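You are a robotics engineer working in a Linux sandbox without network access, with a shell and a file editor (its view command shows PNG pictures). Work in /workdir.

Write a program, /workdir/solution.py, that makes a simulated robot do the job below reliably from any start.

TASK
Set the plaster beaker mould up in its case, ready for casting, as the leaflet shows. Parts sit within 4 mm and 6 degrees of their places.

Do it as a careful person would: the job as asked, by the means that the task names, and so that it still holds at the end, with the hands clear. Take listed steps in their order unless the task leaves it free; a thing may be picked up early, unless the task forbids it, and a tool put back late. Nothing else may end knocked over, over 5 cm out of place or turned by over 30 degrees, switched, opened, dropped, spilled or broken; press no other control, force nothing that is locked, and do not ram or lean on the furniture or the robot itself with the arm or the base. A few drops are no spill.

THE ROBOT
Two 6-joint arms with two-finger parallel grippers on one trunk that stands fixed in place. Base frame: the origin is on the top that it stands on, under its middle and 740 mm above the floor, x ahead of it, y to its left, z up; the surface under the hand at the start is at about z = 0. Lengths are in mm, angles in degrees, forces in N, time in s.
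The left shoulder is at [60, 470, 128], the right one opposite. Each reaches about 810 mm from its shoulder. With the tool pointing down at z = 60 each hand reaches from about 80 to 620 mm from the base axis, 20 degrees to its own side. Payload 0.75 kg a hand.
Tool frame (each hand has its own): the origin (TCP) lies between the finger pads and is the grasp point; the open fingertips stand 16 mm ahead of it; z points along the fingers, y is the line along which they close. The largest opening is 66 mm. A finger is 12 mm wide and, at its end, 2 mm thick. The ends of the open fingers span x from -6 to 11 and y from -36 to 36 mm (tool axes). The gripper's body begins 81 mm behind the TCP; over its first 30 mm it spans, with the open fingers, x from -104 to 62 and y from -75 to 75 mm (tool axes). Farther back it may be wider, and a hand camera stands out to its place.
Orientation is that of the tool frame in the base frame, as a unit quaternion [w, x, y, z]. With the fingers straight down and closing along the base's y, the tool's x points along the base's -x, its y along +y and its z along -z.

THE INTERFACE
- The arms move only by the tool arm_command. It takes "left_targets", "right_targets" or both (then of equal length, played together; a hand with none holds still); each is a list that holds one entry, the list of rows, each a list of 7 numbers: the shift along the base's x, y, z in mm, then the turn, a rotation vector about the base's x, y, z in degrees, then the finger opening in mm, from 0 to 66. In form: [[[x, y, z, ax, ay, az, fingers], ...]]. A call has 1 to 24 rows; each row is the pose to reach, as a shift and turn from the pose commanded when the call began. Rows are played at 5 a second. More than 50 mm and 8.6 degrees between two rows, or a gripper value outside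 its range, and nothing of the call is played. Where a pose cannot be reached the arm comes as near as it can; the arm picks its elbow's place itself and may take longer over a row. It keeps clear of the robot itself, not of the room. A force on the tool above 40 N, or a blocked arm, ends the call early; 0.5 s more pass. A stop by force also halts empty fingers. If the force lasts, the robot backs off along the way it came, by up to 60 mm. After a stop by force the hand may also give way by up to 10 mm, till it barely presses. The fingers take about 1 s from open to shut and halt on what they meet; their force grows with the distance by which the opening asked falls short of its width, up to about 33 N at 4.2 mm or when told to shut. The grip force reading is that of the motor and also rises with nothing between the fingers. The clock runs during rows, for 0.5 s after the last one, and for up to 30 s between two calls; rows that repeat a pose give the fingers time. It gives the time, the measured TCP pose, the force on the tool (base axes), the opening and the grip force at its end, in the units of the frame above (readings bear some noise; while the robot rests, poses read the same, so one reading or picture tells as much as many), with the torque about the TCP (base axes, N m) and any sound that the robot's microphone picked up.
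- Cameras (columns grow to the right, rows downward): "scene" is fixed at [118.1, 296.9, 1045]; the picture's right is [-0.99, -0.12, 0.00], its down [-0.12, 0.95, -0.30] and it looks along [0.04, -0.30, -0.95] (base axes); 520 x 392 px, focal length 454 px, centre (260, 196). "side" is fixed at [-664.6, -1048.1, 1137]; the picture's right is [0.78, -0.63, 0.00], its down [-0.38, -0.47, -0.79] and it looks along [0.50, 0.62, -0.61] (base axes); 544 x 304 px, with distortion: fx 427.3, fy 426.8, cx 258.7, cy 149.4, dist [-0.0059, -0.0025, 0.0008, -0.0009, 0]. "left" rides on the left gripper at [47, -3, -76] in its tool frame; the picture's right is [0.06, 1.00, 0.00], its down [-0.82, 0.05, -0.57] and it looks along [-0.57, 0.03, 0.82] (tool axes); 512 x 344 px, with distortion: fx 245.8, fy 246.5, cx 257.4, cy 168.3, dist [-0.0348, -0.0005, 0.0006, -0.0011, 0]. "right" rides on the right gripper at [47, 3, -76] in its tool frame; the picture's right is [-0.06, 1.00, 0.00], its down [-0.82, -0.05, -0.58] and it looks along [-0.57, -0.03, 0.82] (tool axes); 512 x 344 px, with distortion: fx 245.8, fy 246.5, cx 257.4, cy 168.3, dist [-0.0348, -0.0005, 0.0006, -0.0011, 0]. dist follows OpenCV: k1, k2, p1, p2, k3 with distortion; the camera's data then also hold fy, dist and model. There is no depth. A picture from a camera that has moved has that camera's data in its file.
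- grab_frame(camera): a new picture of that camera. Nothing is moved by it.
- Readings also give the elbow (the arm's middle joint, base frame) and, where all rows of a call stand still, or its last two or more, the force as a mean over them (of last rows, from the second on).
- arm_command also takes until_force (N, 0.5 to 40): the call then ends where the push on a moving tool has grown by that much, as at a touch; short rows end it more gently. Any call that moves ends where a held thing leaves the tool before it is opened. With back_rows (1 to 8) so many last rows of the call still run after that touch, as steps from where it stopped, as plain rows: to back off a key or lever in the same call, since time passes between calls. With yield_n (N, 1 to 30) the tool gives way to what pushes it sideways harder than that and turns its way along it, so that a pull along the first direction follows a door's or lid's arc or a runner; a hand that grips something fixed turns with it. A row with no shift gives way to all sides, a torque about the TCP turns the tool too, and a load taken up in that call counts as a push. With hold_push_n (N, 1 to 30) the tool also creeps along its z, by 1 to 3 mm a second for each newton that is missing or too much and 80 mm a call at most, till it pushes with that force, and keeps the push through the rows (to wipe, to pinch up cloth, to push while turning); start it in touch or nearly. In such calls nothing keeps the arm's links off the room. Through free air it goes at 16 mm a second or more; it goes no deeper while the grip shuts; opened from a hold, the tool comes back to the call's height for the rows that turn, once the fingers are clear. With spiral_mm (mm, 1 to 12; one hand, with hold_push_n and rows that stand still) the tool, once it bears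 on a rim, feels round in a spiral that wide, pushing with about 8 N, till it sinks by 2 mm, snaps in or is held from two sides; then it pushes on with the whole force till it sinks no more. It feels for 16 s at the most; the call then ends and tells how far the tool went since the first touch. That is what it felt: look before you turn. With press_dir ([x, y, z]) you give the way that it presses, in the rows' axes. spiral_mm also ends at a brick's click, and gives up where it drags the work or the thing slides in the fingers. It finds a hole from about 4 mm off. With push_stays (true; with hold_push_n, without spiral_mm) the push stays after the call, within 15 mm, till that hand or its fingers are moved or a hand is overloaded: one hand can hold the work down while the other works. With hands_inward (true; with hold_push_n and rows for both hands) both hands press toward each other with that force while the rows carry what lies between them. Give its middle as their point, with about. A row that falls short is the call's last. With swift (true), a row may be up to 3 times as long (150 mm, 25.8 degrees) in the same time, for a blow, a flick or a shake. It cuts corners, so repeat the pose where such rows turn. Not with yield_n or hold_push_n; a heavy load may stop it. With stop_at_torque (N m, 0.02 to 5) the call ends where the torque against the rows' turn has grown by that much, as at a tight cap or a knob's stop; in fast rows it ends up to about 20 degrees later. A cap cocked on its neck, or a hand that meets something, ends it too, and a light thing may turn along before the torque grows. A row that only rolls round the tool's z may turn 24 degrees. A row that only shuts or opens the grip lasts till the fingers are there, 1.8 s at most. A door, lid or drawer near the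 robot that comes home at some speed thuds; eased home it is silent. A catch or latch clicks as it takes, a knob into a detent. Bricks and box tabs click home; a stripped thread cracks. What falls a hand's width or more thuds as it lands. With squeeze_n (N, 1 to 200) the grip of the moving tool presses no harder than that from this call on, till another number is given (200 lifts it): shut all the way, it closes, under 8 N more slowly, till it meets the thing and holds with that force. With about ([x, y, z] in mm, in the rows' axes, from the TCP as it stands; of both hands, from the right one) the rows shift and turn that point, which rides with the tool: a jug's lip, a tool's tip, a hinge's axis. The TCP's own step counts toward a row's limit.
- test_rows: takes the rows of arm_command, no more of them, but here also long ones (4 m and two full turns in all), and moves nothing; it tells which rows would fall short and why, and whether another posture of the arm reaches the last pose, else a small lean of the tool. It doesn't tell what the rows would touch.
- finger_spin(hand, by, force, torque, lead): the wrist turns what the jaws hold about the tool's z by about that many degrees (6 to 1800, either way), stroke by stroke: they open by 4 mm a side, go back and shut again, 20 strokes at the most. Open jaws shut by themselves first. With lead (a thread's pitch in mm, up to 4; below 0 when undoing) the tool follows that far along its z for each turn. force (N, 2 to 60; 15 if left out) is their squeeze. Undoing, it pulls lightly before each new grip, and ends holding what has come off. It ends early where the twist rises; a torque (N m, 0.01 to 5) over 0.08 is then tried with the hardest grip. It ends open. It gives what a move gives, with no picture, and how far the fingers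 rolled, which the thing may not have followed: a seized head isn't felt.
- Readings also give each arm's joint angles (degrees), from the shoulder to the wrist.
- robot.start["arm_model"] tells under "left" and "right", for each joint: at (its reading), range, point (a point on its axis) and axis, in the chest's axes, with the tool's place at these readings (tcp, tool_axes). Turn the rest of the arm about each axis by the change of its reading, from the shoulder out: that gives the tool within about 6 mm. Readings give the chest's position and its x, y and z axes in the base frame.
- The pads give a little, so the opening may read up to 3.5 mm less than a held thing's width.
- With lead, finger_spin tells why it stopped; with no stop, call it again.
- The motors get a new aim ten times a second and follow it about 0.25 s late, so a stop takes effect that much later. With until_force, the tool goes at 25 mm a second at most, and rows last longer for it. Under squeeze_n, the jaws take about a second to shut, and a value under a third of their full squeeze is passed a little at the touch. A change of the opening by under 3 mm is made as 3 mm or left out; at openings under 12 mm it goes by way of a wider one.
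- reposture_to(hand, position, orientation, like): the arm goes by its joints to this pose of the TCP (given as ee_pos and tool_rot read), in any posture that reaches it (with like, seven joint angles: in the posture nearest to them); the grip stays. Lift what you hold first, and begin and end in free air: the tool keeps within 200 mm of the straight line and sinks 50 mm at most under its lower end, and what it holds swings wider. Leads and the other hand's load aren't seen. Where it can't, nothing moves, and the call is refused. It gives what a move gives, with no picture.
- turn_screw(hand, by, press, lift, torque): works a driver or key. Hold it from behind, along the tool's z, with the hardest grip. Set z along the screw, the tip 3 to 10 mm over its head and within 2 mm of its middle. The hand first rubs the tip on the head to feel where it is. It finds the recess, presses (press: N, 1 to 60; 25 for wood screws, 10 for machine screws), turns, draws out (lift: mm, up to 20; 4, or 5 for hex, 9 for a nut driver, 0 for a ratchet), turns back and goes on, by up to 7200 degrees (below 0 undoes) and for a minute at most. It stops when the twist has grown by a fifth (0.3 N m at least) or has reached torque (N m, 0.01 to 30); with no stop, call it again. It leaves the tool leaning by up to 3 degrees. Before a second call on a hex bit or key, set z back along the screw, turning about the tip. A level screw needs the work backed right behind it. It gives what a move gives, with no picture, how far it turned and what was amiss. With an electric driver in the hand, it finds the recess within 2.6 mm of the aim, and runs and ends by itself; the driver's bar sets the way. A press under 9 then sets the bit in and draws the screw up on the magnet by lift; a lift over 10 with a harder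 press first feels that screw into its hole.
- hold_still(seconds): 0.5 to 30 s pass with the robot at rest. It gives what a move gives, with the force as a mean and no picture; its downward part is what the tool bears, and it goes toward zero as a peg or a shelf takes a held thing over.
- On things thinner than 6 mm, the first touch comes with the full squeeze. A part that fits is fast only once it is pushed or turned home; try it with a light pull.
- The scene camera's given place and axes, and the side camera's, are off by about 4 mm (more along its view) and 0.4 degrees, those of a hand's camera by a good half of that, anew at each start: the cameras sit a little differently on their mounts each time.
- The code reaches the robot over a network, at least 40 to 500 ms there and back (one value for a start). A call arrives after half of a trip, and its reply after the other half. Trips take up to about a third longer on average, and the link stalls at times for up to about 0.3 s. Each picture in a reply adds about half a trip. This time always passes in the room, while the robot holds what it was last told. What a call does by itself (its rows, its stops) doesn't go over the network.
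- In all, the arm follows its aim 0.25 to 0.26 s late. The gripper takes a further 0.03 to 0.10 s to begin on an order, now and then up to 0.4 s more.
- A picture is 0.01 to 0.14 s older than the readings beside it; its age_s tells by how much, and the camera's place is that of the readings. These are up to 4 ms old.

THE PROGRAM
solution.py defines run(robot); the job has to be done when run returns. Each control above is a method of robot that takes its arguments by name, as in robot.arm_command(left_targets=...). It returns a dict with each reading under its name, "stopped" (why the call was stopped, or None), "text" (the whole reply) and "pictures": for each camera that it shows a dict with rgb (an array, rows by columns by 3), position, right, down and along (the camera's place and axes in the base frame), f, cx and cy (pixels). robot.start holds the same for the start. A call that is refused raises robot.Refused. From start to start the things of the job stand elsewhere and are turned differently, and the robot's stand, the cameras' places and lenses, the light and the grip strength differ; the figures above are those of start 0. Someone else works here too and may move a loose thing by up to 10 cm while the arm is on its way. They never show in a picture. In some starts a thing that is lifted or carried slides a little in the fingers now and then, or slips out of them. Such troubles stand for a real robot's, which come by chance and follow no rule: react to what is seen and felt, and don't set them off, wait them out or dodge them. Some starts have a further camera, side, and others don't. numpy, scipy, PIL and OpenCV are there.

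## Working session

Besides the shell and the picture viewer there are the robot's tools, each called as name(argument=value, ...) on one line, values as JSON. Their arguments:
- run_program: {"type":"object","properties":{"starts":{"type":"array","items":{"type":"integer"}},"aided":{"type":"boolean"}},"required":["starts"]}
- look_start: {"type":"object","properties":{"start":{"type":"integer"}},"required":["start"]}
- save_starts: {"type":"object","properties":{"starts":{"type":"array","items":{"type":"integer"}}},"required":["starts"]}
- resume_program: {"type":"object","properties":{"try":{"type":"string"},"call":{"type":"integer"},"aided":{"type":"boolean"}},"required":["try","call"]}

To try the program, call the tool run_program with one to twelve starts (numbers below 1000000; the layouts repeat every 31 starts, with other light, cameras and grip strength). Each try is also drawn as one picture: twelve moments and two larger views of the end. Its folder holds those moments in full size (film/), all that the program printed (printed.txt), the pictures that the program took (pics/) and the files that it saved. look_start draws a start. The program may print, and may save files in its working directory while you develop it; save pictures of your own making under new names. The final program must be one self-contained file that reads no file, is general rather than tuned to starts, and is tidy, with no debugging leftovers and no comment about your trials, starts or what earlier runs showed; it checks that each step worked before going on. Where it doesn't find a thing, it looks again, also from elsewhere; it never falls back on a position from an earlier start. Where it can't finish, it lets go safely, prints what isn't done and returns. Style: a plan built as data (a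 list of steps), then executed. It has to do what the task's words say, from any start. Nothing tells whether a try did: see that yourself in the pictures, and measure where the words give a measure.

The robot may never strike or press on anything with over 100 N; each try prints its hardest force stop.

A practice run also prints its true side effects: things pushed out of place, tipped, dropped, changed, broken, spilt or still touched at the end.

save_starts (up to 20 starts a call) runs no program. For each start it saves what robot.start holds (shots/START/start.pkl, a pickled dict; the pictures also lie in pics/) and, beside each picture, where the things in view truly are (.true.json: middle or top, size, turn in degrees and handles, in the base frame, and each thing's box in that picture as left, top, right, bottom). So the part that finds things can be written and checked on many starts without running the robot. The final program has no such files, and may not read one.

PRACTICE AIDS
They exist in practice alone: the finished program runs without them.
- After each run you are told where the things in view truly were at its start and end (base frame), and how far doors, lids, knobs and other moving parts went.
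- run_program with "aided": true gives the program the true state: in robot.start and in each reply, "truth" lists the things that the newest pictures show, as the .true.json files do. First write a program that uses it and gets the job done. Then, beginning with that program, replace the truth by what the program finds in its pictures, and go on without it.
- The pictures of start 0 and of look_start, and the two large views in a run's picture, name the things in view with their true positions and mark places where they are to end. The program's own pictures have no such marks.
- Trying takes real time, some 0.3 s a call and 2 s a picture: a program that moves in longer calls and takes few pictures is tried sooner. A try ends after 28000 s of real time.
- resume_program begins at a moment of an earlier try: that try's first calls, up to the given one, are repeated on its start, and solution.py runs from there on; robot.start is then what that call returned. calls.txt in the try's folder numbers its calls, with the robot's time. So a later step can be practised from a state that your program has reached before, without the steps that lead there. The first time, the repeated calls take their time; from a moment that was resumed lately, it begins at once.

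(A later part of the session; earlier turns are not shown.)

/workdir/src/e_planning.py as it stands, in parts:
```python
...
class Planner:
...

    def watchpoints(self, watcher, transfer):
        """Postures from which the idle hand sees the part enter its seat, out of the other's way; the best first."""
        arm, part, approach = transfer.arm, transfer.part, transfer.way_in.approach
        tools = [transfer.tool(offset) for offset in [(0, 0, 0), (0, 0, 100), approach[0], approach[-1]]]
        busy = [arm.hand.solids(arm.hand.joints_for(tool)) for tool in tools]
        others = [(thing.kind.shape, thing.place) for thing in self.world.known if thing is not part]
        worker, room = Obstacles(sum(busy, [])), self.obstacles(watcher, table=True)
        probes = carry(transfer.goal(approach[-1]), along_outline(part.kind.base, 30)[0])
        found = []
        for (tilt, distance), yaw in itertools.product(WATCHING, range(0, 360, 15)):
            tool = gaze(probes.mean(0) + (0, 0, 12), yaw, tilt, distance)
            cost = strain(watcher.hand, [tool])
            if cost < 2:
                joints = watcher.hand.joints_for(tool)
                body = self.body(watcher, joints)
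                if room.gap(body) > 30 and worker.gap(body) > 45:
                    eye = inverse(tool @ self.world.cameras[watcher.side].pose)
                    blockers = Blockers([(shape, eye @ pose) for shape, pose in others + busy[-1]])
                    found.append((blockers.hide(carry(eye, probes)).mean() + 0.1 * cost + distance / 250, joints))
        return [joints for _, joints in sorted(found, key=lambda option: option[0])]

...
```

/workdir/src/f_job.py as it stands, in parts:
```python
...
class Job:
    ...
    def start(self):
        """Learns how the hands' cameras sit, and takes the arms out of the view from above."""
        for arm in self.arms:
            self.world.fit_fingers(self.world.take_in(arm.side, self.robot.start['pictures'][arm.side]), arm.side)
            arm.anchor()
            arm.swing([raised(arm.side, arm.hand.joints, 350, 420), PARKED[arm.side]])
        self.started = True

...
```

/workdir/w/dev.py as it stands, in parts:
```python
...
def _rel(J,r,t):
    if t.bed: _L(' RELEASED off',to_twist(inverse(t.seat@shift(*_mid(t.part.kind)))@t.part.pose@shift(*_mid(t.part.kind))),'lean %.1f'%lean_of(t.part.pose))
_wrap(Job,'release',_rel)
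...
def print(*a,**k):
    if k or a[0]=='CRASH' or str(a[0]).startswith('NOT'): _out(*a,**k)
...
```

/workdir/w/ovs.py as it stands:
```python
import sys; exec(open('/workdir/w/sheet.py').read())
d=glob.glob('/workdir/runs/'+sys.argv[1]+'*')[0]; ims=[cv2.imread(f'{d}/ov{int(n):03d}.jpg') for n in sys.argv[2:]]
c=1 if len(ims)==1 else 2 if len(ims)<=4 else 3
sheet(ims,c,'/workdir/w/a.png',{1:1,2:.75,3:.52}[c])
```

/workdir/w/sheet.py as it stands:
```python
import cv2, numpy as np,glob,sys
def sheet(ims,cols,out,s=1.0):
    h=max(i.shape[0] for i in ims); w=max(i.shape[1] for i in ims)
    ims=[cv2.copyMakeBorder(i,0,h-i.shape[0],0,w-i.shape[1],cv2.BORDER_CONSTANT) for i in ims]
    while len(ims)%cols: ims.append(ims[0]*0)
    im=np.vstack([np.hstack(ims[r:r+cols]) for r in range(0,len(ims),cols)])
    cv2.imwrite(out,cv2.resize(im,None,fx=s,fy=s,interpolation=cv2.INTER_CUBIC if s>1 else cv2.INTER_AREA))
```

```bash
cd /workdir && cat > w/sm.py <<'E'
"""one line per transfer: sm.py 014 [v]"""
import sys,glob,re
for d in sorted(glob.glob('/workdir/runs/'+sys.argv[1]+'*'),key=lambda d:(d.split('/')[-1][:3],int(re.findall(r'start(\d+)',d)[0]))):
    out=[]
    for l in open(d+'/log.txt'):
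        w=l.split()
        if len(w)<3 or not w[0].isdigit(): out.append(l.strip()[:150]+'\n'); continue
        k=w[2]
        if k=='transfer': out.append(' %s%s%s%s'%(w[4][0].upper(),w[5][:2],w[w.index('tilt')+1],'' if w[-1]=='case' else '>'))
        elif k=='watcher' and w[-1]=='None': out.append('(noW)')
        elif k=='STALL': out.append('[S@%s %s]'%(w[0],w[-1].strip('[]')))
        elif k=='SETBACK': out.append('\n   <%s: %s>'%(w[0],' '.join(w[3:])))
        elif k in('REPLY','REFUSED'): out.append('\n   {%s %s}'%(w[0],' '.join(w[3:])[:140]))
        elif k=='RELEASED':
            v=[float(x) for x in re.findall(r'-?\d+\.\d',l.split('off')[1])]
            if max(map(abs,v))>1.6: out.append('(off %s)'%v[:6])
        elif k=='find' and "missing []" not in l: out.append('?')
        elif k=='NOTE': out.append('\n   *%s %s'%(w[0],' '.join(w[3:])[:140]))
    print(d.split('/')[-1],''.join(out))
E
python w/sm.py 014; grep -h "lower to" runs/014_start1[68]/log.txt | cut -c1-130
```

```text
014_start12  Lfo16 Lsi16 Lsi0> Rsi0 Lsi0> Rsi0 Rsi32> Rsi0 Rco0 Rco0 Rba0[S@394 38.3][S@402 39.5] Rfi0
014_start16  Lfo16[S@59 5.0] Rsi0 Rsi0 Lsi24 Lsi8 Rco8 Rco0 Rba0 Lfi24
014_start18  Lfo8 Lsi8 Rsi16 Lsi16 Lsi0 Rco0 Rco16 Rba0 Lfi16
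 56  150   lower to (0, 0, -2, 0) at [-1.0 -1.1  5.3] max 5.9 rot [-0.3  1.3  0.2] F [-1.3  2.9  7.3]
 59  156   lower to (0, 0, -5, 0.6) at [-1.1 -0.4  5.0] max 5.8 rot [-0.8  1.6  0.3] F [ 1.5 -5.1 11.7]
 66  170   lower to (0, 0, -2, 0) at [-1.3 -0.7  1.5] max 1.8 rot [-0.4  0.5 -0.0] F [ 1.5 -4.6  3.7]
103  256   lower to (0, 1, 25, 0) at [-0.7  0.3 23.0] max 24.4 rot [-0.7  1.3 -0.5] F [ 1.0  4.0 -0.9]
107  264   lower to (0, 0, -2, 0) at [ 0.4  0.4  0.6] max 0.7 rot [-0.2 -0.0 -0.4] F [ 1.9 -1.6  3.1]
145  353   lower to (0, 1, 25, 0) at [-1.2 -0.9 24.0] max 24.1 rot [-0.5 -0.1  0.2] F [-2.4 -6.1 -6.1]
149  362   lower to (0, 0, -2, 0) at [-0.2 -0.6  0.2] max 0.7 rot [-0.9 -0.3  0.2] F [-1.3 -1.5  7.1]
186  449   lower to (0, 1, 25, 0) at [-1.0  0.7 23.8] max 24.1 rot [-0.4  0.1 -0.2] F [-4.4 11.6 -6.5]
190  457   lower to (0, 0, -2, 0) at [-0.3 -0.1  0.8] max 1.0 rot [-0.4  0.2  0.2] F [ 1.3 -4.2 -0.6]
225  538   lower to (0, 1, 25, 0) at [-0.4  0.6 26.2] max 26.5 rot [-0.5  0.2 -0.0] F [-4.5 15.8 -6.2]
229  547   lower to (0, 0, -2, 0) at [ 0.2 -0.2  0.0] max 0.4 rot [-0.9 -0.2 -0.0] F [ 3.7 -8.7  4.8]
268  641   lower to (0, 0, -2, 0) at [-1.0 -0.5  0.4] max 0.9 rot [-0.0  0.6 -0.0] F [ 0.3  4.2  3.6]
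304  728   lower to (0, 0, -2, 0) at [-0.1  0.4  0.6] max 1.2 rot [-0.1 -0.7 -0.1] F [ 3.1  6.4  4.3]
337  804   lower to (0, 0, 33, 0) at [  0.4   0.1  34.9] max 36.4 rot [ 0.2  1.1 -0.1] F [ 1.0  2.6 -0.2]
341  814   lower to (0, 0, -2, 0) at [-0.4  0.3  1.8] max 3.2 rot [ 0.1  0.9 -0.1] F [  4.4  11.2   8.3]
344  818   lower to (0, 0, -5, 0.6) at [ 0.3  0.2  1.1] max 1.7 rot [ 0.3  0.4 -0.1] F [-0.7 -0.9  7.2]
379  897   lower to (0, 0, -2, 0) at [ 0.9 -0.0  1.4] max 1.9 rot [ 0.2 -1.0 -0.2] F [ 1.6 -1.1 -0.8]
 55  150   lower to (0, 0, -2, 0) at [ 0.2 -0.0  0.6] max 0.7 rot [ 0.3  0.1  0.1] F [ 5.7 -9.4  5.8]
 89  230   lower to (0, 1, 25, 0) at [  0.3   0.7  22.1] max 23.5 rot [-0.6 -1.4 -0.1] F [-2.5  2.5 -3.5]
 93  238   lower to (0, 0, -2, 0) at [-0.9 -0.2  0.6] max 0.6 rot [-0.2 -0.0  0.0] F [  6.0 -12.3   7.7]
134  345   lower to (0, 1, 25, 0) at [ 0.8 -0.5 23.4] max 25.2 rot [-0.7 -1.8 -0.4] F [-1.6 -2.5 -3.9]
138  353   lower to (0, 0, -2, 0) at [ 0.4  0.2  0.8] max 1.0 rot [-0.3  0.2  0.6] F [-2.4 -4.5  1.9]
177  450   lower to (0, 1, 25, 0) at [-0.2  1.1 23.4] max 23.9 rot [ 0.1 -0.5 -0.1] F [-1.7  1.8 -3.6]
181  458   lower to (0, 0, -2, 0) at [ 0.2 -0.6  0.7] max 0.8 rot [-0.2  0.0 -0.1] F [-3.4  4.9  0.4]
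215  539   lower to (0, 1, 25, 0) at [ 0.6 -0.4 23.4] max 24.0 rot [-0.8 -0.5 -0.2] F [-3.3  5.1 -5.8]
219  548   lower to (0, 0, -2, 0) at [ 1.0 -0.3  0.5] max 1.7 rot [-1.0 -1.1  0.1] F [  6.2 -10.1   7.4]
257  632   lower to (0, 0, -2, 0) at [-0.8  0.3  0.4] max 0.8 rot [ 0.0 -0.4  0.1] F [ 4.1  6.5  7.3]
292  711   lower to (0, 0, -2, 0) at [-0.7 -0.9  0.4] max 0.5 rot [-0.2 -0.0 -0.4] F [-0.6 -0.4  2.6]
325  784   lower to (0, 0, 33, 0) at [-1.8 -1.2 32.4] max 32.8 rot [ 0.5 -0.1  0.1] F [ 1.7  1.8 -0.7]
329  793   lower to (0, 0, -2, 0) at [-0.8 -0.5  0.6] max 2.2 rot [ 0.0  1.1  0.1] F [ 4.1  4.4  6.4]
362  866   lower to (0, 0, -2, 0) at [ 0.1 -1.5 -0.1] max 0.0 rot [-0.2  0.2  0.0] F [-0.1  0.3 -0.1]
```

run_program(starts=[11,21,22,23,24,25,26,27,28,29,30,3], aided=true)

```text
start 11: the program ran to its end; ended at 974 s after 417 calls; force stops 0; side effects: none; picture: runs/015_start11/film.png
truly, at the start (base frame, mm): foot piece middle [177.0, 115.0, 13.0], turned 33.0 degrees; side piece middle [264.0, 451.0, 46.0], turned 124.0 degrees; side piece middle [355.0, 412.0, 46.0], turned -93.0 degrees; side piece middle [85.0, 293.0, 46.0], turned -132.0 degrees; side piece middle [310.0, 246.0, 46.0], turned 16.0 degrees; collar half middle [118.0, -147.0, 12.0], turned -92.0 degrees; collar half middle [148.0, -255.0, 12.0], turned -178.0 degrees; mould band middle [369.0, -111.0, 16.0], turned -41.0 degrees; filling cup middle [465.0, 281.0, 25.0], turned 35.0 degrees
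truly, at the end (base frame, mm): foot piece middle [323.0, 104.0, 33.0], turned -53.0 degrees; side piece middle [287.0, 101.0, 74.0], turned -85.0 degrees; side piece middle [325.0, 69.0, 74.0], turned 5.0 degrees; side piece middle [359.0, 107.0, 74.0], turned 95.0 degrees; side piece middle [321.0, 139.0, 74.0], turned -175.0 degrees; collar half middle [299.0, 103.0, 125.0], turned -85.0 degrees; collar half middle [347.0, 106.0, 125.0], turned 94.0 degrees; mould band middle [323.0, 104.0, 110.0], turned -85.0 degrees; filling cup middle [322.0, 106.0, 148.0], turned -52.0 degrees

start 21: the program ran to its end; ended at 812 s after 295 calls; force stops 0; side effects: none; picture: runs/015_start21/film.png
truly, at the start (base frame, mm): foot piece middle [318.0, 123.0, 13.0], turned 176.0 degrees; side piece middle [234.0, 204.0, 46.0], turned 115.0 degrees; side piece middle [78.0, 174.0, 46.0], turned -68.0 degrees; side piece middle [139.0, -17.0, 46.0], turned -76.0 degrees; side piece middle [423.0, 156.0, 46.0], turned 160.0 degrees; collar half middle [318.0, -523.0, 12.0], turned 140.0 degrees; collar half middle [190.0, -191.0, 12.0], turned 63.0 degrees; mould band middle [385.0, -300.0, 16.0], turned -26.0 degrees; filling cup middle [485.0, -61.0, 25.0], turned -110.0 degrees; mould case middle [337.0, -95.0, 31.0], turned -86.0 degrees; leaflet middle [666.0, -132.0, 133.0], turned -87.0 degrees
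truly, at the end (base frame, mm): foot piece middle [337.0, -94.0, 33.0], turned 25.0 degrees; side piece middle [234.0, 204.0, 46.0], turned 115.0 degrees; side piece middle [339.0, -128.0, 74.0], turned 4.0 degrees; side piece middle [300.0, -96.0, 74.0], turned -86.0 degrees; side piece middle [149.0, -113.0, 17.0], turned 35.0 degrees; collar half middle [318.0, -523.0, 12.0], turned 140.0 degrees; collar half middle [190.0, -193.0, 12.0], turned 62.0 degrees; mould band middle [385.0, -300.0, 16.0], turned -26.0 degrees; filling cup middle [485.0, -61.0, 25.0], turned -110.0 degrees
CRASH   File "solution.py", line 1699, in g
    if before: before(s,*a,**k)
               ~~~~~~^^^^^^^^^^
  File "solution.py", line 1723, in _snap
    if _D.get('lost',0)>=_GIVEUP: raise RuntimeError('lost part')
                                  ^^^^^^^^^^^^^^^^^^^^^^^^^^^^^^^
RuntimeError: lost part

start 22: the program ran to its end; ended at 560 s after 174 calls; force stops 0; side effects: none; picture: runs/015_start22/film.png
truly, at the start (base frame, mm): foot piece middle [527.0, 394.0, 13.0], turned -32.0 degrees; side piece middle [419.0, 353.0, 46.0], turned 115.0 degrees; side piece middle [375.0, 157.0, 46.0], turned -17.0 degrees; side piece middle [551.0, 235.0, 46.0], turned 159.0 degrees; side piece middle [86.0, 142.0, 46.0], turned 156.0 degrees; collar half middle [133.0, -70.0, 12.0], turned -145.0 degrees; collar half middle [159.0, -275.0, 12.0], turned 88.0 degrees; mould band middle [384.0, -219.0, 16.0], turned 110.0 degrees; filling cup middle [476.0, -26.0, 25.0], turned 78.0 degrees; mould case middle [315.0, 24.0, 31.0], turned -101.0 degrees; leaflet middle [642.0, -52.0, 133.0], turned -100.0 degrees
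truly, at the end (base frame, mm): foot piece middle [316.0, 24.0, 33.0], turned -131.0 degrees; side piece middle [328.0, 401.0, 15.0], turned 96.0 degrees; side piece middle [375.0, 157.0, 46.0], turned -17.0 degrees; side piece middle [551.0, 235.0, 46.0], turned 159.0 degrees; side piece middle [281.0, 30.0, 74.0], turned -100.0 degrees; collar half middle [133.0, -70.0, 12.0], turned -145.0 degrees; collar half middle [159.0, -275.0, 12.0], turned 88.0 degrees; mould band middle [384.0, -219.0, 16.0], turned 110.0 degrees; filling cup middle [476.0, -26.0, 25.0], turned 78.0 degrees
CRASH   File "solution.py", line 1699, in g
    if before: before(s,*a,**k)
               ~~~~~~^^^^^^^^^^
  File "solution.py", line 1723, in _snap
    if _D.get('lost',0)>=_GIVEUP: raise RuntimeError('lost part')
                                  ^^^^^^^^^^^^^^^^^^^^^^^^^^^^^^^
RuntimeError: lost part

start 23: the program ran to its end; ended at 900 s after 379 calls; force stops 0; side effects: none; picture: runs/015_start23/film.png
truly, at the start (base frame, mm): foot piece middle [423.0, 132.0, 13.0], turned 97.0 degrees; side piece middle [380.0, 245.0, 46.0], turned 86.0 degrees; side piece middle [195.0, 234.0, 46.0], turned -89.0 degrees; side piece middle [418.0, -20.0, 46.0], turned 71.0 degrees; side piece middle [26.0, 136.0, 46.0], turned 74.0 degrees; collar half middle [17.0, -159.0, 12.0], turned 50.0 degrees; collar half middle [90.0, -301.0, 12.0], turned 94.0 degrees; mould band middle [310.0, -273.0, 16.0], turned -99.0 degrees; filling cup middle [426.0, -128.0, 25.0], turned -30.0 degrees; mould case middle [251.0, -68.0, 31.0], turned -91.0 degrees; leaflet middle [587.0, -89.0, 133.0], turned -94.0 degrees
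truly, at the end (base frame, mm): foot piece middle [251.0, -69.0, 33.0], turned -52.0 degrees; side piece middle [287.0, -70.0, 74.0], turned 89.0 degrees; side piece middle [215.0, -69.0, 74.0], turned -91.0 degrees; side piece middle [249.0, -104.0, 74.0], turned -1.0 degrees; side piece middle [251.0, -34.0, 74.0], turned 179.0 degrees; collar half middle [227.0, -68.0, 125.0], turned -91.0 degrees; collar half middle [275.0, -70.0, 125.0], turned 88.0 degrees; mould band middle [251.0, -68.0, 110.0], turned -91.0 degrees; filling cup middle [251.0, -68.0, 148.0], turned -92.0 degrees

start 24: the program ran to its end; ended at 906 s after 397 calls; force stops 0; side effects: none; picture: runs/015_start24/film.png
truly, at the start (base frame, mm): foot piece middle [202.0, 166.0, 13.0], turned 176.0 degrees; side piece middle [221.0, 318.0, 46.0], turned 7.0 degrees; side piece middle [360.0, 208.0, 46.0], turned 140.0 degrees; side piece middle [-3.0, 134.0, 46.0], turned 102.0 degrees; side piece middle [301.0, 446.0, 46.0], turned -26.0 degrees; collar half middle [161.0, -177.0, 12.0], turned -51.0 degrees; collar half middle [352.0, -357.0, 12.0], turned 163.0 degrees; mould band middle [360.0, -199.0, 16.0], turned -96.0 degrees; filling cup middle [491.0, -225.0, 25.0], turned -78.0 degrees; mould case middle [284.0, 24.0, 31.0], turned -82.0 degrees; leaflet middle [594.0, 110.0, 133.0], turned -80.0 degrees
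truly, at the end (base frame, mm): foot piece middle [284.0, 23.0, 33.0], turned 91.0 degrees; side piece middle [320.0, 27.0, 74.0], turned 98.0 degrees; side piece middle [288.0, -12.0, 74.0], turned 8.0 degrees; side piece middle [280.0, 57.0, 74.0], turned -172.0 degrees; side piece middle [249.0, 18.0, 74.0], turned -83.0 degrees; collar half middle [261.0, 19.0, 125.0], turned -82.0 degrees; collar half middle [309.0, 25.0, 125.0], turned 97.0 degrees; mould band middle [284.0, 23.0, 110.0], turned -82.0 degrees; filling cup middle [287.0, 23.0, 148.0], turned 138.0 degrees

start 25: the program ran to its end; ended at 992 s after 409 calls; force stops 0; side effects: none; picture: runs/015_start25/film.png
truly, at the start (base frame, mm): foot piece middle [283.0, 222.0, 13.0], turned 65.0 degrees; side piece middle [456.0, 77.0, 46.0], turned -117.0 degrees; side piece middle [79.0, 124.0, 46.0], turned 96.0 degrees; side piece middle [228.0, 101.0, 46.0], turned 62.0 degrees; side piece middle [248.0, 319.0, 46.0], turned -144.0 degrees; collar half middle [132.0, -204.0, 12.0], turned -114.0 degrees; collar half middle [341.0, -243.0, 12.0], turned 179.0 degrees; mould band middle [424.0, -384.0, 16.0], turned -180.0 degrees; filling cup middle [452.0, -105.0, 25.0], turned 71.0 degrees; mould case middle [295.0, -86.0, 31.0], turned -86.0 degrees; leaflet middle [632.0, -91.0, 133.0], turned -85.0 degrees
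truly, at the end (base frame, mm): foot piece middle [295.0, -86.0, 33.0], turned -170.0 degrees; side piece middle [293.0, -51.0, 74.0], turned -176.0 degrees; side piece middle [296.0, -122.0, 74.0], turned 4.0 degrees; side piece middle [259.0, -89.0, 74.0], turned -86.0 degrees; side piece middle [331.0, -84.0, 74.0], turned 94.0 degrees; collar half middle [271.0, -88.0, 125.0], turned -86.0 degrees; collar half middle [319.0, -85.0, 125.0], turned 94.0 degrees; mould band middle [295.0, -86.0, 110.0], turned 94.0 degrees; filling cup middle [295.0, -87.0, 148.0], turned -17.0 degrees

start 26: the program ran to its end; ended at 913 s after 322 calls; force stops 0; side effects: none; picture: runs/015_start26/film.png
truly, at the start (base frame, mm): foot piece middle [537.0, 332.0, 13.0], turned 161.0 degrees; side piece middle [151.0, 105.0, 46.0], turned 34.0 degrees; side piece middle [198.0, 347.0, 46.0], turned 37.0 degrees; side piece middle [552.0, 181.0, 46.0], turned 0.0 degrees; side piece middle [463.0, 54.0, 46.0], turned -90.0 degrees; collar half middle [130.0, -151.0, 12.0], turned 46.0 degrees; collar half middle [176.0, -301.0, 12.0], turned -65.0 degrees; mould band middle [370.0, -300.0, 16.0], turned -51.0 degrees; filling cup middle [241.0, -130.0, 25.0], turned 154.0 degrees; mould case middle [327.0, 15.0, 31.0], turned -97.0 degrees; leaflet middle [632.0, -99.0, 133.0], turned -100.0 degrees
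truly, at the end (base frame, mm): foot piece middle [99.0, -56.0, 13.0], turned 104.0 degrees; side piece middle [151.0, 105.0, 46.0], turned 34.0 degrees; side piece middle [198.0, 347.0, 46.0], turned 37.0 degrees; side piece middle [552.0, 181.0, 46.0], turned 0.0 degrees; side piece middle [463.0, 54.0, 46.0], turned -90.0 degrees; collar half middle [130.0, -151.0, 12.0], turned 46.0 degrees; collar half middle [176.0, -301.0, 12.0], turned -65.0 degrees; mould band middle [370.0, -300.0, 16.0], turned -51.0 degrees; filling cup middle [241.0, -130.0, 25.0], turned 154.0 degrees
NOT done: the foot piece into the recess
NOT done: the near side piece into the case
NOT done: the right side piece into the case
NOT done: the far side piece into the case
NOT done: the left side piece into the case
NOT done: the near collar half onto the keys
NOT done: the far collar half onto the keys
NOT done: the band onto the shoulders
NOT done: the filling cup into the collar

start 27: the program ran to its end; ended at 883 s after 371 calls; force stops 0; side effects: none; picture: runs/015_start27/film.png
truly, at the start (base frame, mm): foot piece middle [331.0, 159.0, 13.0], turned -99.0 degrees; side piece middle [304.0, 229.0, 46.0], turned 179.0 degrees; side piece middle [84.0, 222.0, 46.0], turned -83.0 degrees; side piece middle [230.0, 350.0, 46.0], turned 31.0 degrees; side piece middle [522.0, 397.0, 46.0], turned 13.0 degrees; collar half middle [119.0, -324.0, 12.0], turned -112.0 degrees; collar half middle [110.0, -108.0, 12.0], turned 59.0 degrees; mould band middle [398.0, -209.0, 16.0], turned 58.0 degrees; filling cup middle [497.0, 199.0, 25.0], turned 79.0 degrees; mould case middle [322.0, 4.0, 31.0], turned -97.0 degrees; leaflet middle [661.0, -17.0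, 133.0], turned -95.0 degrees
truly, at the end (base frame, mm): foot piece middle [321.0, 4.0, 33.0], turned 164.0 degrees; side piece middle [357.0, -1.0, 74.0], turned 84.0 degrees; side piece middle [286.0, 8.0, 74.0], turned -97.0 degrees; side piece middle [325.0, 39.0, 74.0], turned 173.0 degrees; side piece middle [317.0, -30.0, 74.0], turned -7.0 degrees; collar half middle [345.0, 2.0, 125.0], turned 84.0 degrees; collar half middle [298.0, 7.0, 125.0], turned -96.0 degrees; mould band middle [322.0, 5.0, 110.0], turned 83.0 degrees; filling cup middle [322.0, 4.0, 148.0], turned -139.0 degrees

start 28: the program ran to its end; ended at 870 s after 364 calls; force stops 0; side effects: none; picture: runs/015_start28/film.png
truly, at the start (base frame, mm): foot piece middle [183.0, 210.0, 13.0], turned -101.0 degrees; side piece middle [530.0, 234.0, 46.0], turned -179.0 degrees; side piece middle [289.0, 208.0, 46.0], turned 6.0 degrees; side piece middle [42.0, 262.0, 46.0], turned -39.0 degrees; side piece middle [382.0, 207.0, 46.0], turned 85.0 degrees; collar half middle [108.0, -78.0, 12.0], turned -84.0 degrees; collar half middle [108.0, -243.0, 12.0], turned -147.0 degrees; mould band middle [308.0, -263.0, 16.0], turned 21.0 degrees; filling cup middle [403.0, -48.0, 25.0], turned -160.0 degrees; mould case middle [261.0, 2.0, 31.0], turned -96.0 degrees; leaflet middle [575.0, -66.0, 133.0], turned -96.0 degrees
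truly, at the end (base frame, mm): foot piece middle [260.0, 2.0, 33.0], turned 164.0 degrees; side piece middle [296.0, -3.0, 74.0], turned 84.0 degrees; side piece middle [257.0, -34.0, 74.0], turned -6.0 degrees; side piece middle [225.0, 4.0, 74.0], turned -96.0 degrees; side piece middle [263.0, 37.0, 74.0], turned 174.0 degrees; collar half middle [284.0, -1.0, 125.0], turned 84.0 degrees; collar half middle [237.0, 4.0, 125.0], turned -95.0 degrees; mould band middle [261.0, 2.0, 110.0], turned 84.0 degrees; filling cup middle [260.0, 1.0, 148.0], turned 164.0 degrees

start 29: the program ran to its end; ended at 936 s after 394 calls; force stops 0; side effects: none; picture: runs/015_start29/film.png
truly, at the start (base frame, mm): foot piece middle [230.0, 234.0, 13.0], turned -172.0 degrees; side piece middle [77.0, 237.0, 46.0], turned 122.0 degrees; side piece middle [277.0, 446.0, 46.0], turned -32.0 degrees; side piece middle [333.0, 284.0, 46.0], turned 6.0 degrees; side piece middle [390.0, 421.0, 46.0], turned -116.0 degrees; collar half middle [265.0, -135.0, 12.0], turned 39.0 degrees; collar half middle [233.0, -380.0, 12.0], turned 108.0 degrees; mould band middle [500.0, -260.0, 16.0], turned -132.0 degrees; filling cup middle [475.0, 61.0, 25.0], turned -78.0 degrees; mould case middle [321.0, 41.0, 31.0], turned -92.0 degrees
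truly, at the end (base frame, mm): foot piece middle [320.0, 40.0, 33.0], turned 97.0 degrees; side piece middle [320.0, 75.0, 74.0], turned 178.0 degrees; side piece middle [356.0, 39.0, 74.0], turned 88.0 degrees; side piece middle [285.0, 41.0, 74.0], turned -92.0 degrees; side piece middle [319.0, 5.0, 74.0], turned -2.0 degrees; collar half middle [344.0, 39.0, 125.0], turned 88.0 degrees; collar half middle [297.0, 41.0, 125.0], turned -92.0 degrees; mould band middle [320.0, 41.0, 110.0], turned -92.0 degrees; filling cup middle [320.0, 41.0, 148.0], turned -169.0 degrees

start 30: the program ran to its end; ended at 948 s after 404 calls; force stops 0; side effects: none; picture: runs/015_start30/film.png
truly, at the start (base frame, mm): foot piece middle [239.0, 248.0, 13.0], turned -21.0 degrees; side piece middle [131.0, 307.0, 46.0], turned 108.0 degrees; side piece middle [301.0, 361.0, 46.0], turned -162.0 degrees; side piece middle [327.0, 224.0, 46.0], turned -81.0 degrees; side piece middle [482.0, 91.0, 46.0], turned -41.0 degrees; collar half middle [57.0, -145.0, 12.0], turned -67.0 degrees; collar half middle [314.0, -272.0, 12.0], turned -89.0 degrees; mould band middle [452.0, -197.0, 16.0], turned -140.0 degrees; filling cup middle [100.0, -9.0, 25.0], turned 103.0 degrees; mould case middle [330.0, 64.0, 31.0], turned -88.0 degrees; leaflet middle [666.0, 71.0, 133.0], turned -91.0 degrees
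truly, at the end (base frame, mm): foot piece middle [330.0, 64.0, 33.0], turned -110.0 degrees; side piece middle [366.0, 65.0, 74.0], turned 92.0 degrees; side piece middle [331.0, 29.0, 74.0], turned 2.0 degrees; side piece middle [294.0, 62.0, 74.0], turned -88.0 degrees; side piece middle [329.0, 99.0, 74.0], turned -178.0 degrees; collar half middle [354.0, 65.0, 125.0], turned 92.0 degrees; collar half middle [306.0, 63.0, 125.0], turned -88.0 degrees; mould band middle [329.0, 65.0, 110.0], turned -88.0 degrees; filling cup middle [330.0, 63.0, 148.0], turned 13.0 degrees

start 3: the program ran to its end; ended at 892 s after 383 calls; force stops 0; side effects: none; picture: runs/015_start3/film.png
truly, at the start (base frame, mm): foot piece middle [76.0, 72.0, 13.0], turned -80.0 degrees; side piece middle [187.0, 266.0, 46.0], turned -80.0 degrees; side piece middle [245.0, 160.0, 46.0], turned -113.0 degrees; side piece middle [397.0, -24.0, 46.0], turned 80.0 degrees; side piece middle [377.0, 244.0, 46.0], turned -110.0 degrees; collar half middle [-20.0, -221.0, 12.0], turned -70.0 degrees; collar half middle [73.0, -321.0, 12.0], turned 26.0 degrees; mould band middle [257.0, -424.0, 16.0], turned -110.0 degrees; filling cup middle [371.0, -234.0, 25.0], turned 38.0 degrees; leaflet middle [561.0, -151.0, 133.0], turned -103.0 degrees; mould case middle [232.0, -101.0, 31.0], turned -104.0 degrees
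truly, at the end (base frame, mm): foot piece middle [232.0, -102.0, 33.0], turned 177.0 degrees; side piece middle [222.0, -136.0, 74.0], turned -15.0 degrees; side piece middle [267.0, -111.0, 74.0], turned 76.0 degrees; side piece middle [197.0, -93.0, 74.0], turned -104.0 degrees; side piece middle [241.0, -68.0, 74.0], turned 165.0 degrees; collar half middle [209.0, -95.0, 125.0], turned -104.0 degrees; collar half middle [73.0, -321.0, 12.0], turned 26.0 degrees; mould band middle [257.0, -424.0, 16.0], turned -110.0 degrees; filling cup middle [371.0, -234.0, 25.0], turned 38.0 degrees
NOT done: the far collar half onto the keys
NOT done: the band onto the shoulders
NOT done: the filling cup into the collar
```

```bash
cd /workdir && python w/sm.py 015
```

```text
015_start3  Rfo8 Rsi8 Lsi0> Rsi0 Lsi0> Rsi8 Lsi16 Rco0
   <274: the collar half is not where it was> Rco8 Rco8
   {316 arm_command None []}
   <317: the right arm fell short> Rco8
   {325 arm_command None []}
   <326: the right arm fell short> Rco8
   {334 arm_command None []}
   <335: the right arm fell short> Rco8
   {343 arm_command None []}
   <344: the right arm fell short> Rco8
   {352 arm_command None []}
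   <353: the right arm fell short> Rco8
   {361 arm_command None []}
   <362: the right arm fell short> Rco8
   {370 arm_command None []}
   <371: the right arm fell short> Rco8
   {379 arm_command None []}
   <380: the right arm fell short>
015_start11  Lfo0 Lsi0 Lsi0 Lsi0[S@176 15.6][S@191 26.2] Lsi0 Lco16 Rco0> Lco0 Lba8(off [-1.7, 0.3, 0.7, -0.2, 0.2, -0.5]) Lfi0
015_start21 ???? Lfo24
   {60 arm_command stopped in row 8 (left hand): the held thing left the tool; the commanded pose is now the measured one []}
   <61: stopped in row 8 (left hand): the held thing left the tool; the commanded pose is now the measured one> Lfo24
   {78 arm_command stopped in row 6 (left hand): the held thing left the tool; the commanded pose is now the measured one []}
   <79: stopped in row 6 (left hand): the held thing left the tool; the commanded pose is now the measured one> Lfo16 Rsi0 Rsi24 Lsi0> Rsi0
   {237 arm_command stopped in row 11 (right hand): the held thing left the tool; the commanded pose is now the measured one ['heard: thud']}
   <238: stopped in row 11 (right hand): the held thing left the tool; the commanded pose is now the measured one>??????????????
   <295: not found: side piece>File "solution.py", line 1733, in run
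try: _run(_Robot(robot))
~~~~^^^^^^^^^^^^^^^
File "solution.py", line 1633, in run
if not job.persist(lambda: job.attempt(step)):
~~~~~~~~~~~^^^^^^^^^^^^^^^^^^^^^^^^^^^
File "solution.py", line 1623, in persist
action()
~~~~~~^^
File "solution.py", line 1633, in <lambda>
if not job.persist(lambda: job.attempt(step)):
~~~~~~~~~~~^^^^^^
File "solution.py", line 1700, in g
t0=time.process_time(); r=f(s,*a,**k); _D['dt']=time.process_time()-t0
~^^^^^^^^^^
File "solution.py", line 1607, in attempt
self.survey()
~~~~~~~~~~~^^
File "solution.py", line 1699, in g
if before: before(s,*a,**k)
~~~~~~^^^^^^^^^^
File "solution.py", line 1723, in _snap
if _D.get('lost',0)>=_GIVEUP: raise RuntimeError('lost part')
^^^^^^^^^^^^^^^^^^^^^^^^^^^^^^^
RuntimeError: lost part


015_start22  Lfo0 Lsi0 Lsi8
   <117: the left arm has no clear way>
   {118 arm_command stopped in row 12 (left hand): the held thing left the tool; the commanded pose is now the measured one []}
   <119: stopped in row 12 (left hand): the held thing left the tool; the commanded pose is now the measured one>??????????????
   <174: not found: side piece>File "solution.py", line 1733, in run
try: _run(_Robot(robot))
~~~~^^^^^^^^^^^^^^^
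File "solution.py", line 1633, in run
if not job.persist(lambda: job.attempt(step)):
~~~~~~~~~~~^^^^^^^^^^^^^^^^^^^^^^^^^^^
File "solution.py", line 1623, in persist
action()
~~~~~~^^
File "solution.py", line 1633, in <lambda>
if not job.persist(lambda: job.attempt(step)):
~~~~~~~~~~~^^^^^^
File "solution.py", line 1700, in g
t0=time.process_time(); r=f(s,*a,**k); _D['dt']=time.process_time()-t0
~^^^^^^^^^^
File "solution.py", line 1607, in attempt
self.survey()
~~~~~~~~~~~^^
File "solution.py", line 1699, in g
if before: before(s,*a,**k)
~~~~~~^^^^^^^^^^
File "solution.py", line 1723, in _snap
if _D.get('lost',0)>=_GIVEUP: raise RuntimeError('lost part')
^^^^^^^^^^^^^^^^^^^^^^^^^^^^^^^
RuntimeError: lost part


015_start23  Lfo8 Lsi8 Rsi8
   <119: the fingers do not get round the side piece> Rsi8 Lsi16 Lsi16 Rco0 Rco0 Rba0 Rfi0
015_start24  Lfo0 Lsi0 Lsi16 Lsi0[S@176 18.1][S@195 3.6] Lsi8 Rco0 Rco16 Rba0 Rfi8
015_start25  Lfo16 Rsi16[S@99 7.6] Rsi16 Lsi24 Lsi8> Rsi0 Rco0 Rco8 Rba0 Rfi0
015_start26  Lfo0
   <57: the foot piece sits oddly in the fingers> Lfo0
   <93: the foot piece sits oddly in the fingers> Lfo0
   <133: the foot piece sits oddly in the fingers> Lfo0
   <172: the foot piece sits oddly in the fingers> Lfo0
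   <213: the foot piece sits oddly in the fingers> Lfo0
   <251: the foot piece sits oddly in the fingers> Lfo0
   <290: the foot piece sits oddly in the fingers> Lfo0
   {317 arm_command stopped in row 7 (left hand): the held thing left the tool; the commanded pose is now the measured one []}
   <318: stopped in row 7 (left hand): the held thing left the tool; the commanded pose is now the measured one>
015_start27  Lfo0 Lsi0 Lsi16 Lsi8 Lsi0 Rco0 Rco8 Rba0 Lfi8
015_start28  Lfo0 Lsi0 Lsi16 Lsi8 Lsi0 Rco0 Lco0 Rba0
   <294: the band is not where it was> Rba8 Rfi8
015_start29  Lfo0[S@60 3.1] Lsi0 Lsi8 Lsi8 Lsi0 Rco8 Rco16
   <285: the collar half is not where it was> Rco16 Rba0 Lfi8
015_start30  Lfo0 Lsi0 Lsi8 Lsi0 Lsi8 Rco16 Rco0> Lco0 Rba8[S@340 -1.9](off [1.7, 0.2, 0.3, -0.0, -0.0, 0.1]) Lfi0
```

```bash
cd /workdir && cat > w/lg.sh <<'E'
#!/bin/sh
awk -v a=$2 -v b=$3 '$1+0>=a && $1+0<=b' /workdir/runs/$1/log.txt | cut -c1-${4:-190}
E
chmod +x w/lg.sh; w/lg.sh 015_start26 44 57; w/lg.sh 015_start22 104 119; w/lg.sh 015_start23 112 119; w/lg.sh 015_start3 310 317; python - <<'E'
import pickle
s,rec=pickle.load(open('/workdir/runs/015_start3/rec.pkl','rb'))
print(rec[315][2]['text'])
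E
python w/ovs.py 015_start26 14 15 16 19
```

```text
 44  140   slide miss [ 0.8  0.7  4.7  0.0 -0.2  0.1] F [10.1 -2.0  0.3] w 48.9
 45  140   pic14 left 0.2s fo4:192/70/89 | chg [ 0.0  0.5 -0.3  0.1  0.3 -0.1] err [-0.2 -0.9 -0.3 -0.0]
 49  162   watcher 0.6s [154.4 -23.5 218.3]
 50  162   pic15 left 0.3s ca1:204/72/86 fo4:192/46/88 | chg [-0.1  0.0  0.1  0.1  0.1  0.1] err [ 0.2 -0.1  0.6 -0.0]
 51  162   pic16 right 0.2s ca1:157/74/89 fo4:87/76/100 | chg [ 0.0 -0.1 -0.2  0.1 -0.3  0.1] err [ 0.2 -0.1  0.5 -0.0]
 52  166   slide miss [ 0.5  0.2 -2.5  0.3 -0.0  0.1] F [-2.6  5.8 -3.0] w 48.9
 53  166   pic17 left 0.3s ca1:202/47/81 fo4:191/53/83 | chg [-0.1  0.2 -0.0  0.0 -0.0 -0.2] err [ 0.1 -0.5  0.4 -0.0]
 54  166   pic18 right 0.2s ca1:127/74/84 fo4:74/76/70 | chg [ 0.1 -0.0 -0.0  0.1  0.0  0.1] err [ 0.3 -0.5  0.4 -0.0]
 54  166   trim  miss [ 0.6  0.2 -2.4  0.2 -0.1  0.2]
 57  175   pic19 left 0.3s ca1:189/41/50? fo4:192/45/6? | chg [-0.1  0.0  0.2 -0.0  0.3 -0.0] err [ 0.8 -0.1  0.4 -0.0]
 57  175   pic20 left 0.2s ca1:190/40/49? fo4:192/46/6? | chg [-0.1  0.0  0.1 -0.1  0.1  0.1] err [ 0.7 -0.1  0.5  0.0]
 57  175   pic21 left 0.2s ca1:190/40/49? fo4:163/40/7? | chg [ 0.4  0.3 -0.8  0.4 -0.8 -1.7] err [ 1.1  0.2 -0.4  0.0]
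 57  175 SETBACK the foot piece sits oddly in the fingers
 57  175 STEP the foot piece into the recess
104  315   slide miss [ 0.0  1.0  0.7  0.1  0.1  0.1] F [ 0.5  0.1 -1.4] w 66.1
107  324   pic37 scene 0.1s ca1:201/75/100
107  324  transfer 0.0s left side piece 7 at [ 416.7  359.1   45.4] tilt 8 to case
109  330   pic38 left 0.3s si7:188/90/94 | chg [-0.1  0.2  0.0 -0.0  0.0 -0.2] err [-1.4 -1.2 -0.7 -0.1]
110  334   slide miss [ 0.1  0.4 -1.5  0.1  0.4 -0.3] F [-5.9  2.5 -3.0] w 42.1
111  334   pic39 left 0.3s si7:205/89/95 | chg [-0.1  0.1  0.0 -0.0  0.0  0.0] err [-1.5 -1.1 -0.7 -0.1]
111  334   trim  miss [ 0.4  0.4 -1.5  0.2  0.3 -0.3]
112  338   slide miss [ 0.8 -0.1 -0.9 -0.0 -0.1  0.0] F [-0.4 -0.2 -1.8] w 42.1
114  343   trim  miss [ 0.5 -0.0 -1.1 -0.0 -0.1 -0.2]
115  346   fingers 0 -> 22.5 32.9
116  348   slide miss [ 1.6 -0.4  1.4 -0.1 -0.3 -0.2] F [-3.6  2.4 -5.4] w 22.3
117  348   pic40 left 0.3s si7:243/94/83 | chg [ 0.2 -0.4 -0.5 -0.8  0.2 -0.9] err [-1.1 -1.8 -0.6 -0.8]
117  348 SETBACK the left arm has no clear way
117  348 STEP the right side piece into the case
118  355 REPLY arm_command stopped in row 12 (left hand): the held thing left the tool; the commanded pose is now the measured one []
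119  356 SETBACK stopped in row 12 (left hand): the held thing left the tool; the commanded pose is now the measured one
119  356 STEP the right side piece into the case
114  297   pic38 right 0.3s ca1:49/94/19 si7:185/81/74 | chg [ 0.1  0.5  0.0 -0.0  0.0 -0.0] err [ 1.2  1.3 -0.4 -0.2]
115  300   slide miss [-0.5  0.5  5.4  0.4 -0.2  0.1] F [ 10.7  13.2   3.6] w 43.0
116  300   pic39 right 0.3s ca1:56/93/-9 si7:240/82/78 | chg [-0.0 -0.0  0.0 -0.0  0.0  0.0] err [ 1.2  1.3 -0.4 -0.2]
116  300   trim  miss [-0.4  0.8  5.4  0.5 -0.1  0.1]
117  303   slide miss [-0.1  0.3  3.2  0.2 -0.1  0.1] F [ 3.2  3.9 -0.6] w 43.0
118  305   slide miss [-0.3  0.2  3.8  0.2 -0.1  0.1] F [  7.9  11.4   2.1] w 43.0
119  306   slide miss [ 0.1  0.7  4.9  0.2 -0.1  0.1] F [  8.2  11.5   1.0] w 43.0
119  306 SETBACK the fingers do not get round the side piece
119  306 STEP the right side piece into the case
312  742   pic111 scene 0.1s ca1:130/98/100
312  742  transfer 0.0s right collar half 10 at [  70.6 -314.3   12.0] tilt 8 to case
315  748   pic112 right 0.1s co10:224/99/100 | chg [ 0.1  0.0  0.0 -0.0 -0.0  0.1] err [ 1.0 -1.8 -0.4  0.9]
316  750 REPLY arm_command None []
317  751 SETBACK the right arm fell short
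317  751 STEP the far collar half onto the keys
time: 750.2
left_ee_pos: [251.0, 498.7, 300.7]
left_tool_rot: [0.001, 0.0, 1.0, 0.002]
left_force: [2.6, 0.8, 3.3]
left_ft_torque: [-0.05, -0.07, -0.05]
left_width: 35.0
left_finger_force: 0.1
left_joint angles: [-8.3, -29.5, 0.0, 103.6, -0.2, 105.8, -8.5]
left_elbow: [-35.0, 455.9, 419.0]
right_ee_pos: [85.1, -333.1, 65.3]
right_tool_rot: [-0.058, -0.259, 0.964, -0.031]
right_force: [0.1, 3.0, 3.3]
right_ft_torque: [-0.31, 0.07, 0.01]
right_width: 47.6
right_finger_force: 0.0
right_joint angles: [74.0, -29.4, 0.0, 150.6, 4.4, 65.4, 41.8]
right_elbow: [33.9, -562.1, 419.0]
right hand out of reach, approached as far as the arm can: row 3 (row 3: the arm would meet the robot's body; short by 11.0 mm and 0.0 degrees)
right joints allow a turn about the tool's z of: [0.0, -80.0]
chest position: [-0.1, 0.2, 127.9]
chest axes: [[1.0, 0.0, 0.0], [0.0, 1.0, 0.0], [0.0, 0.0, 1.0]]
```

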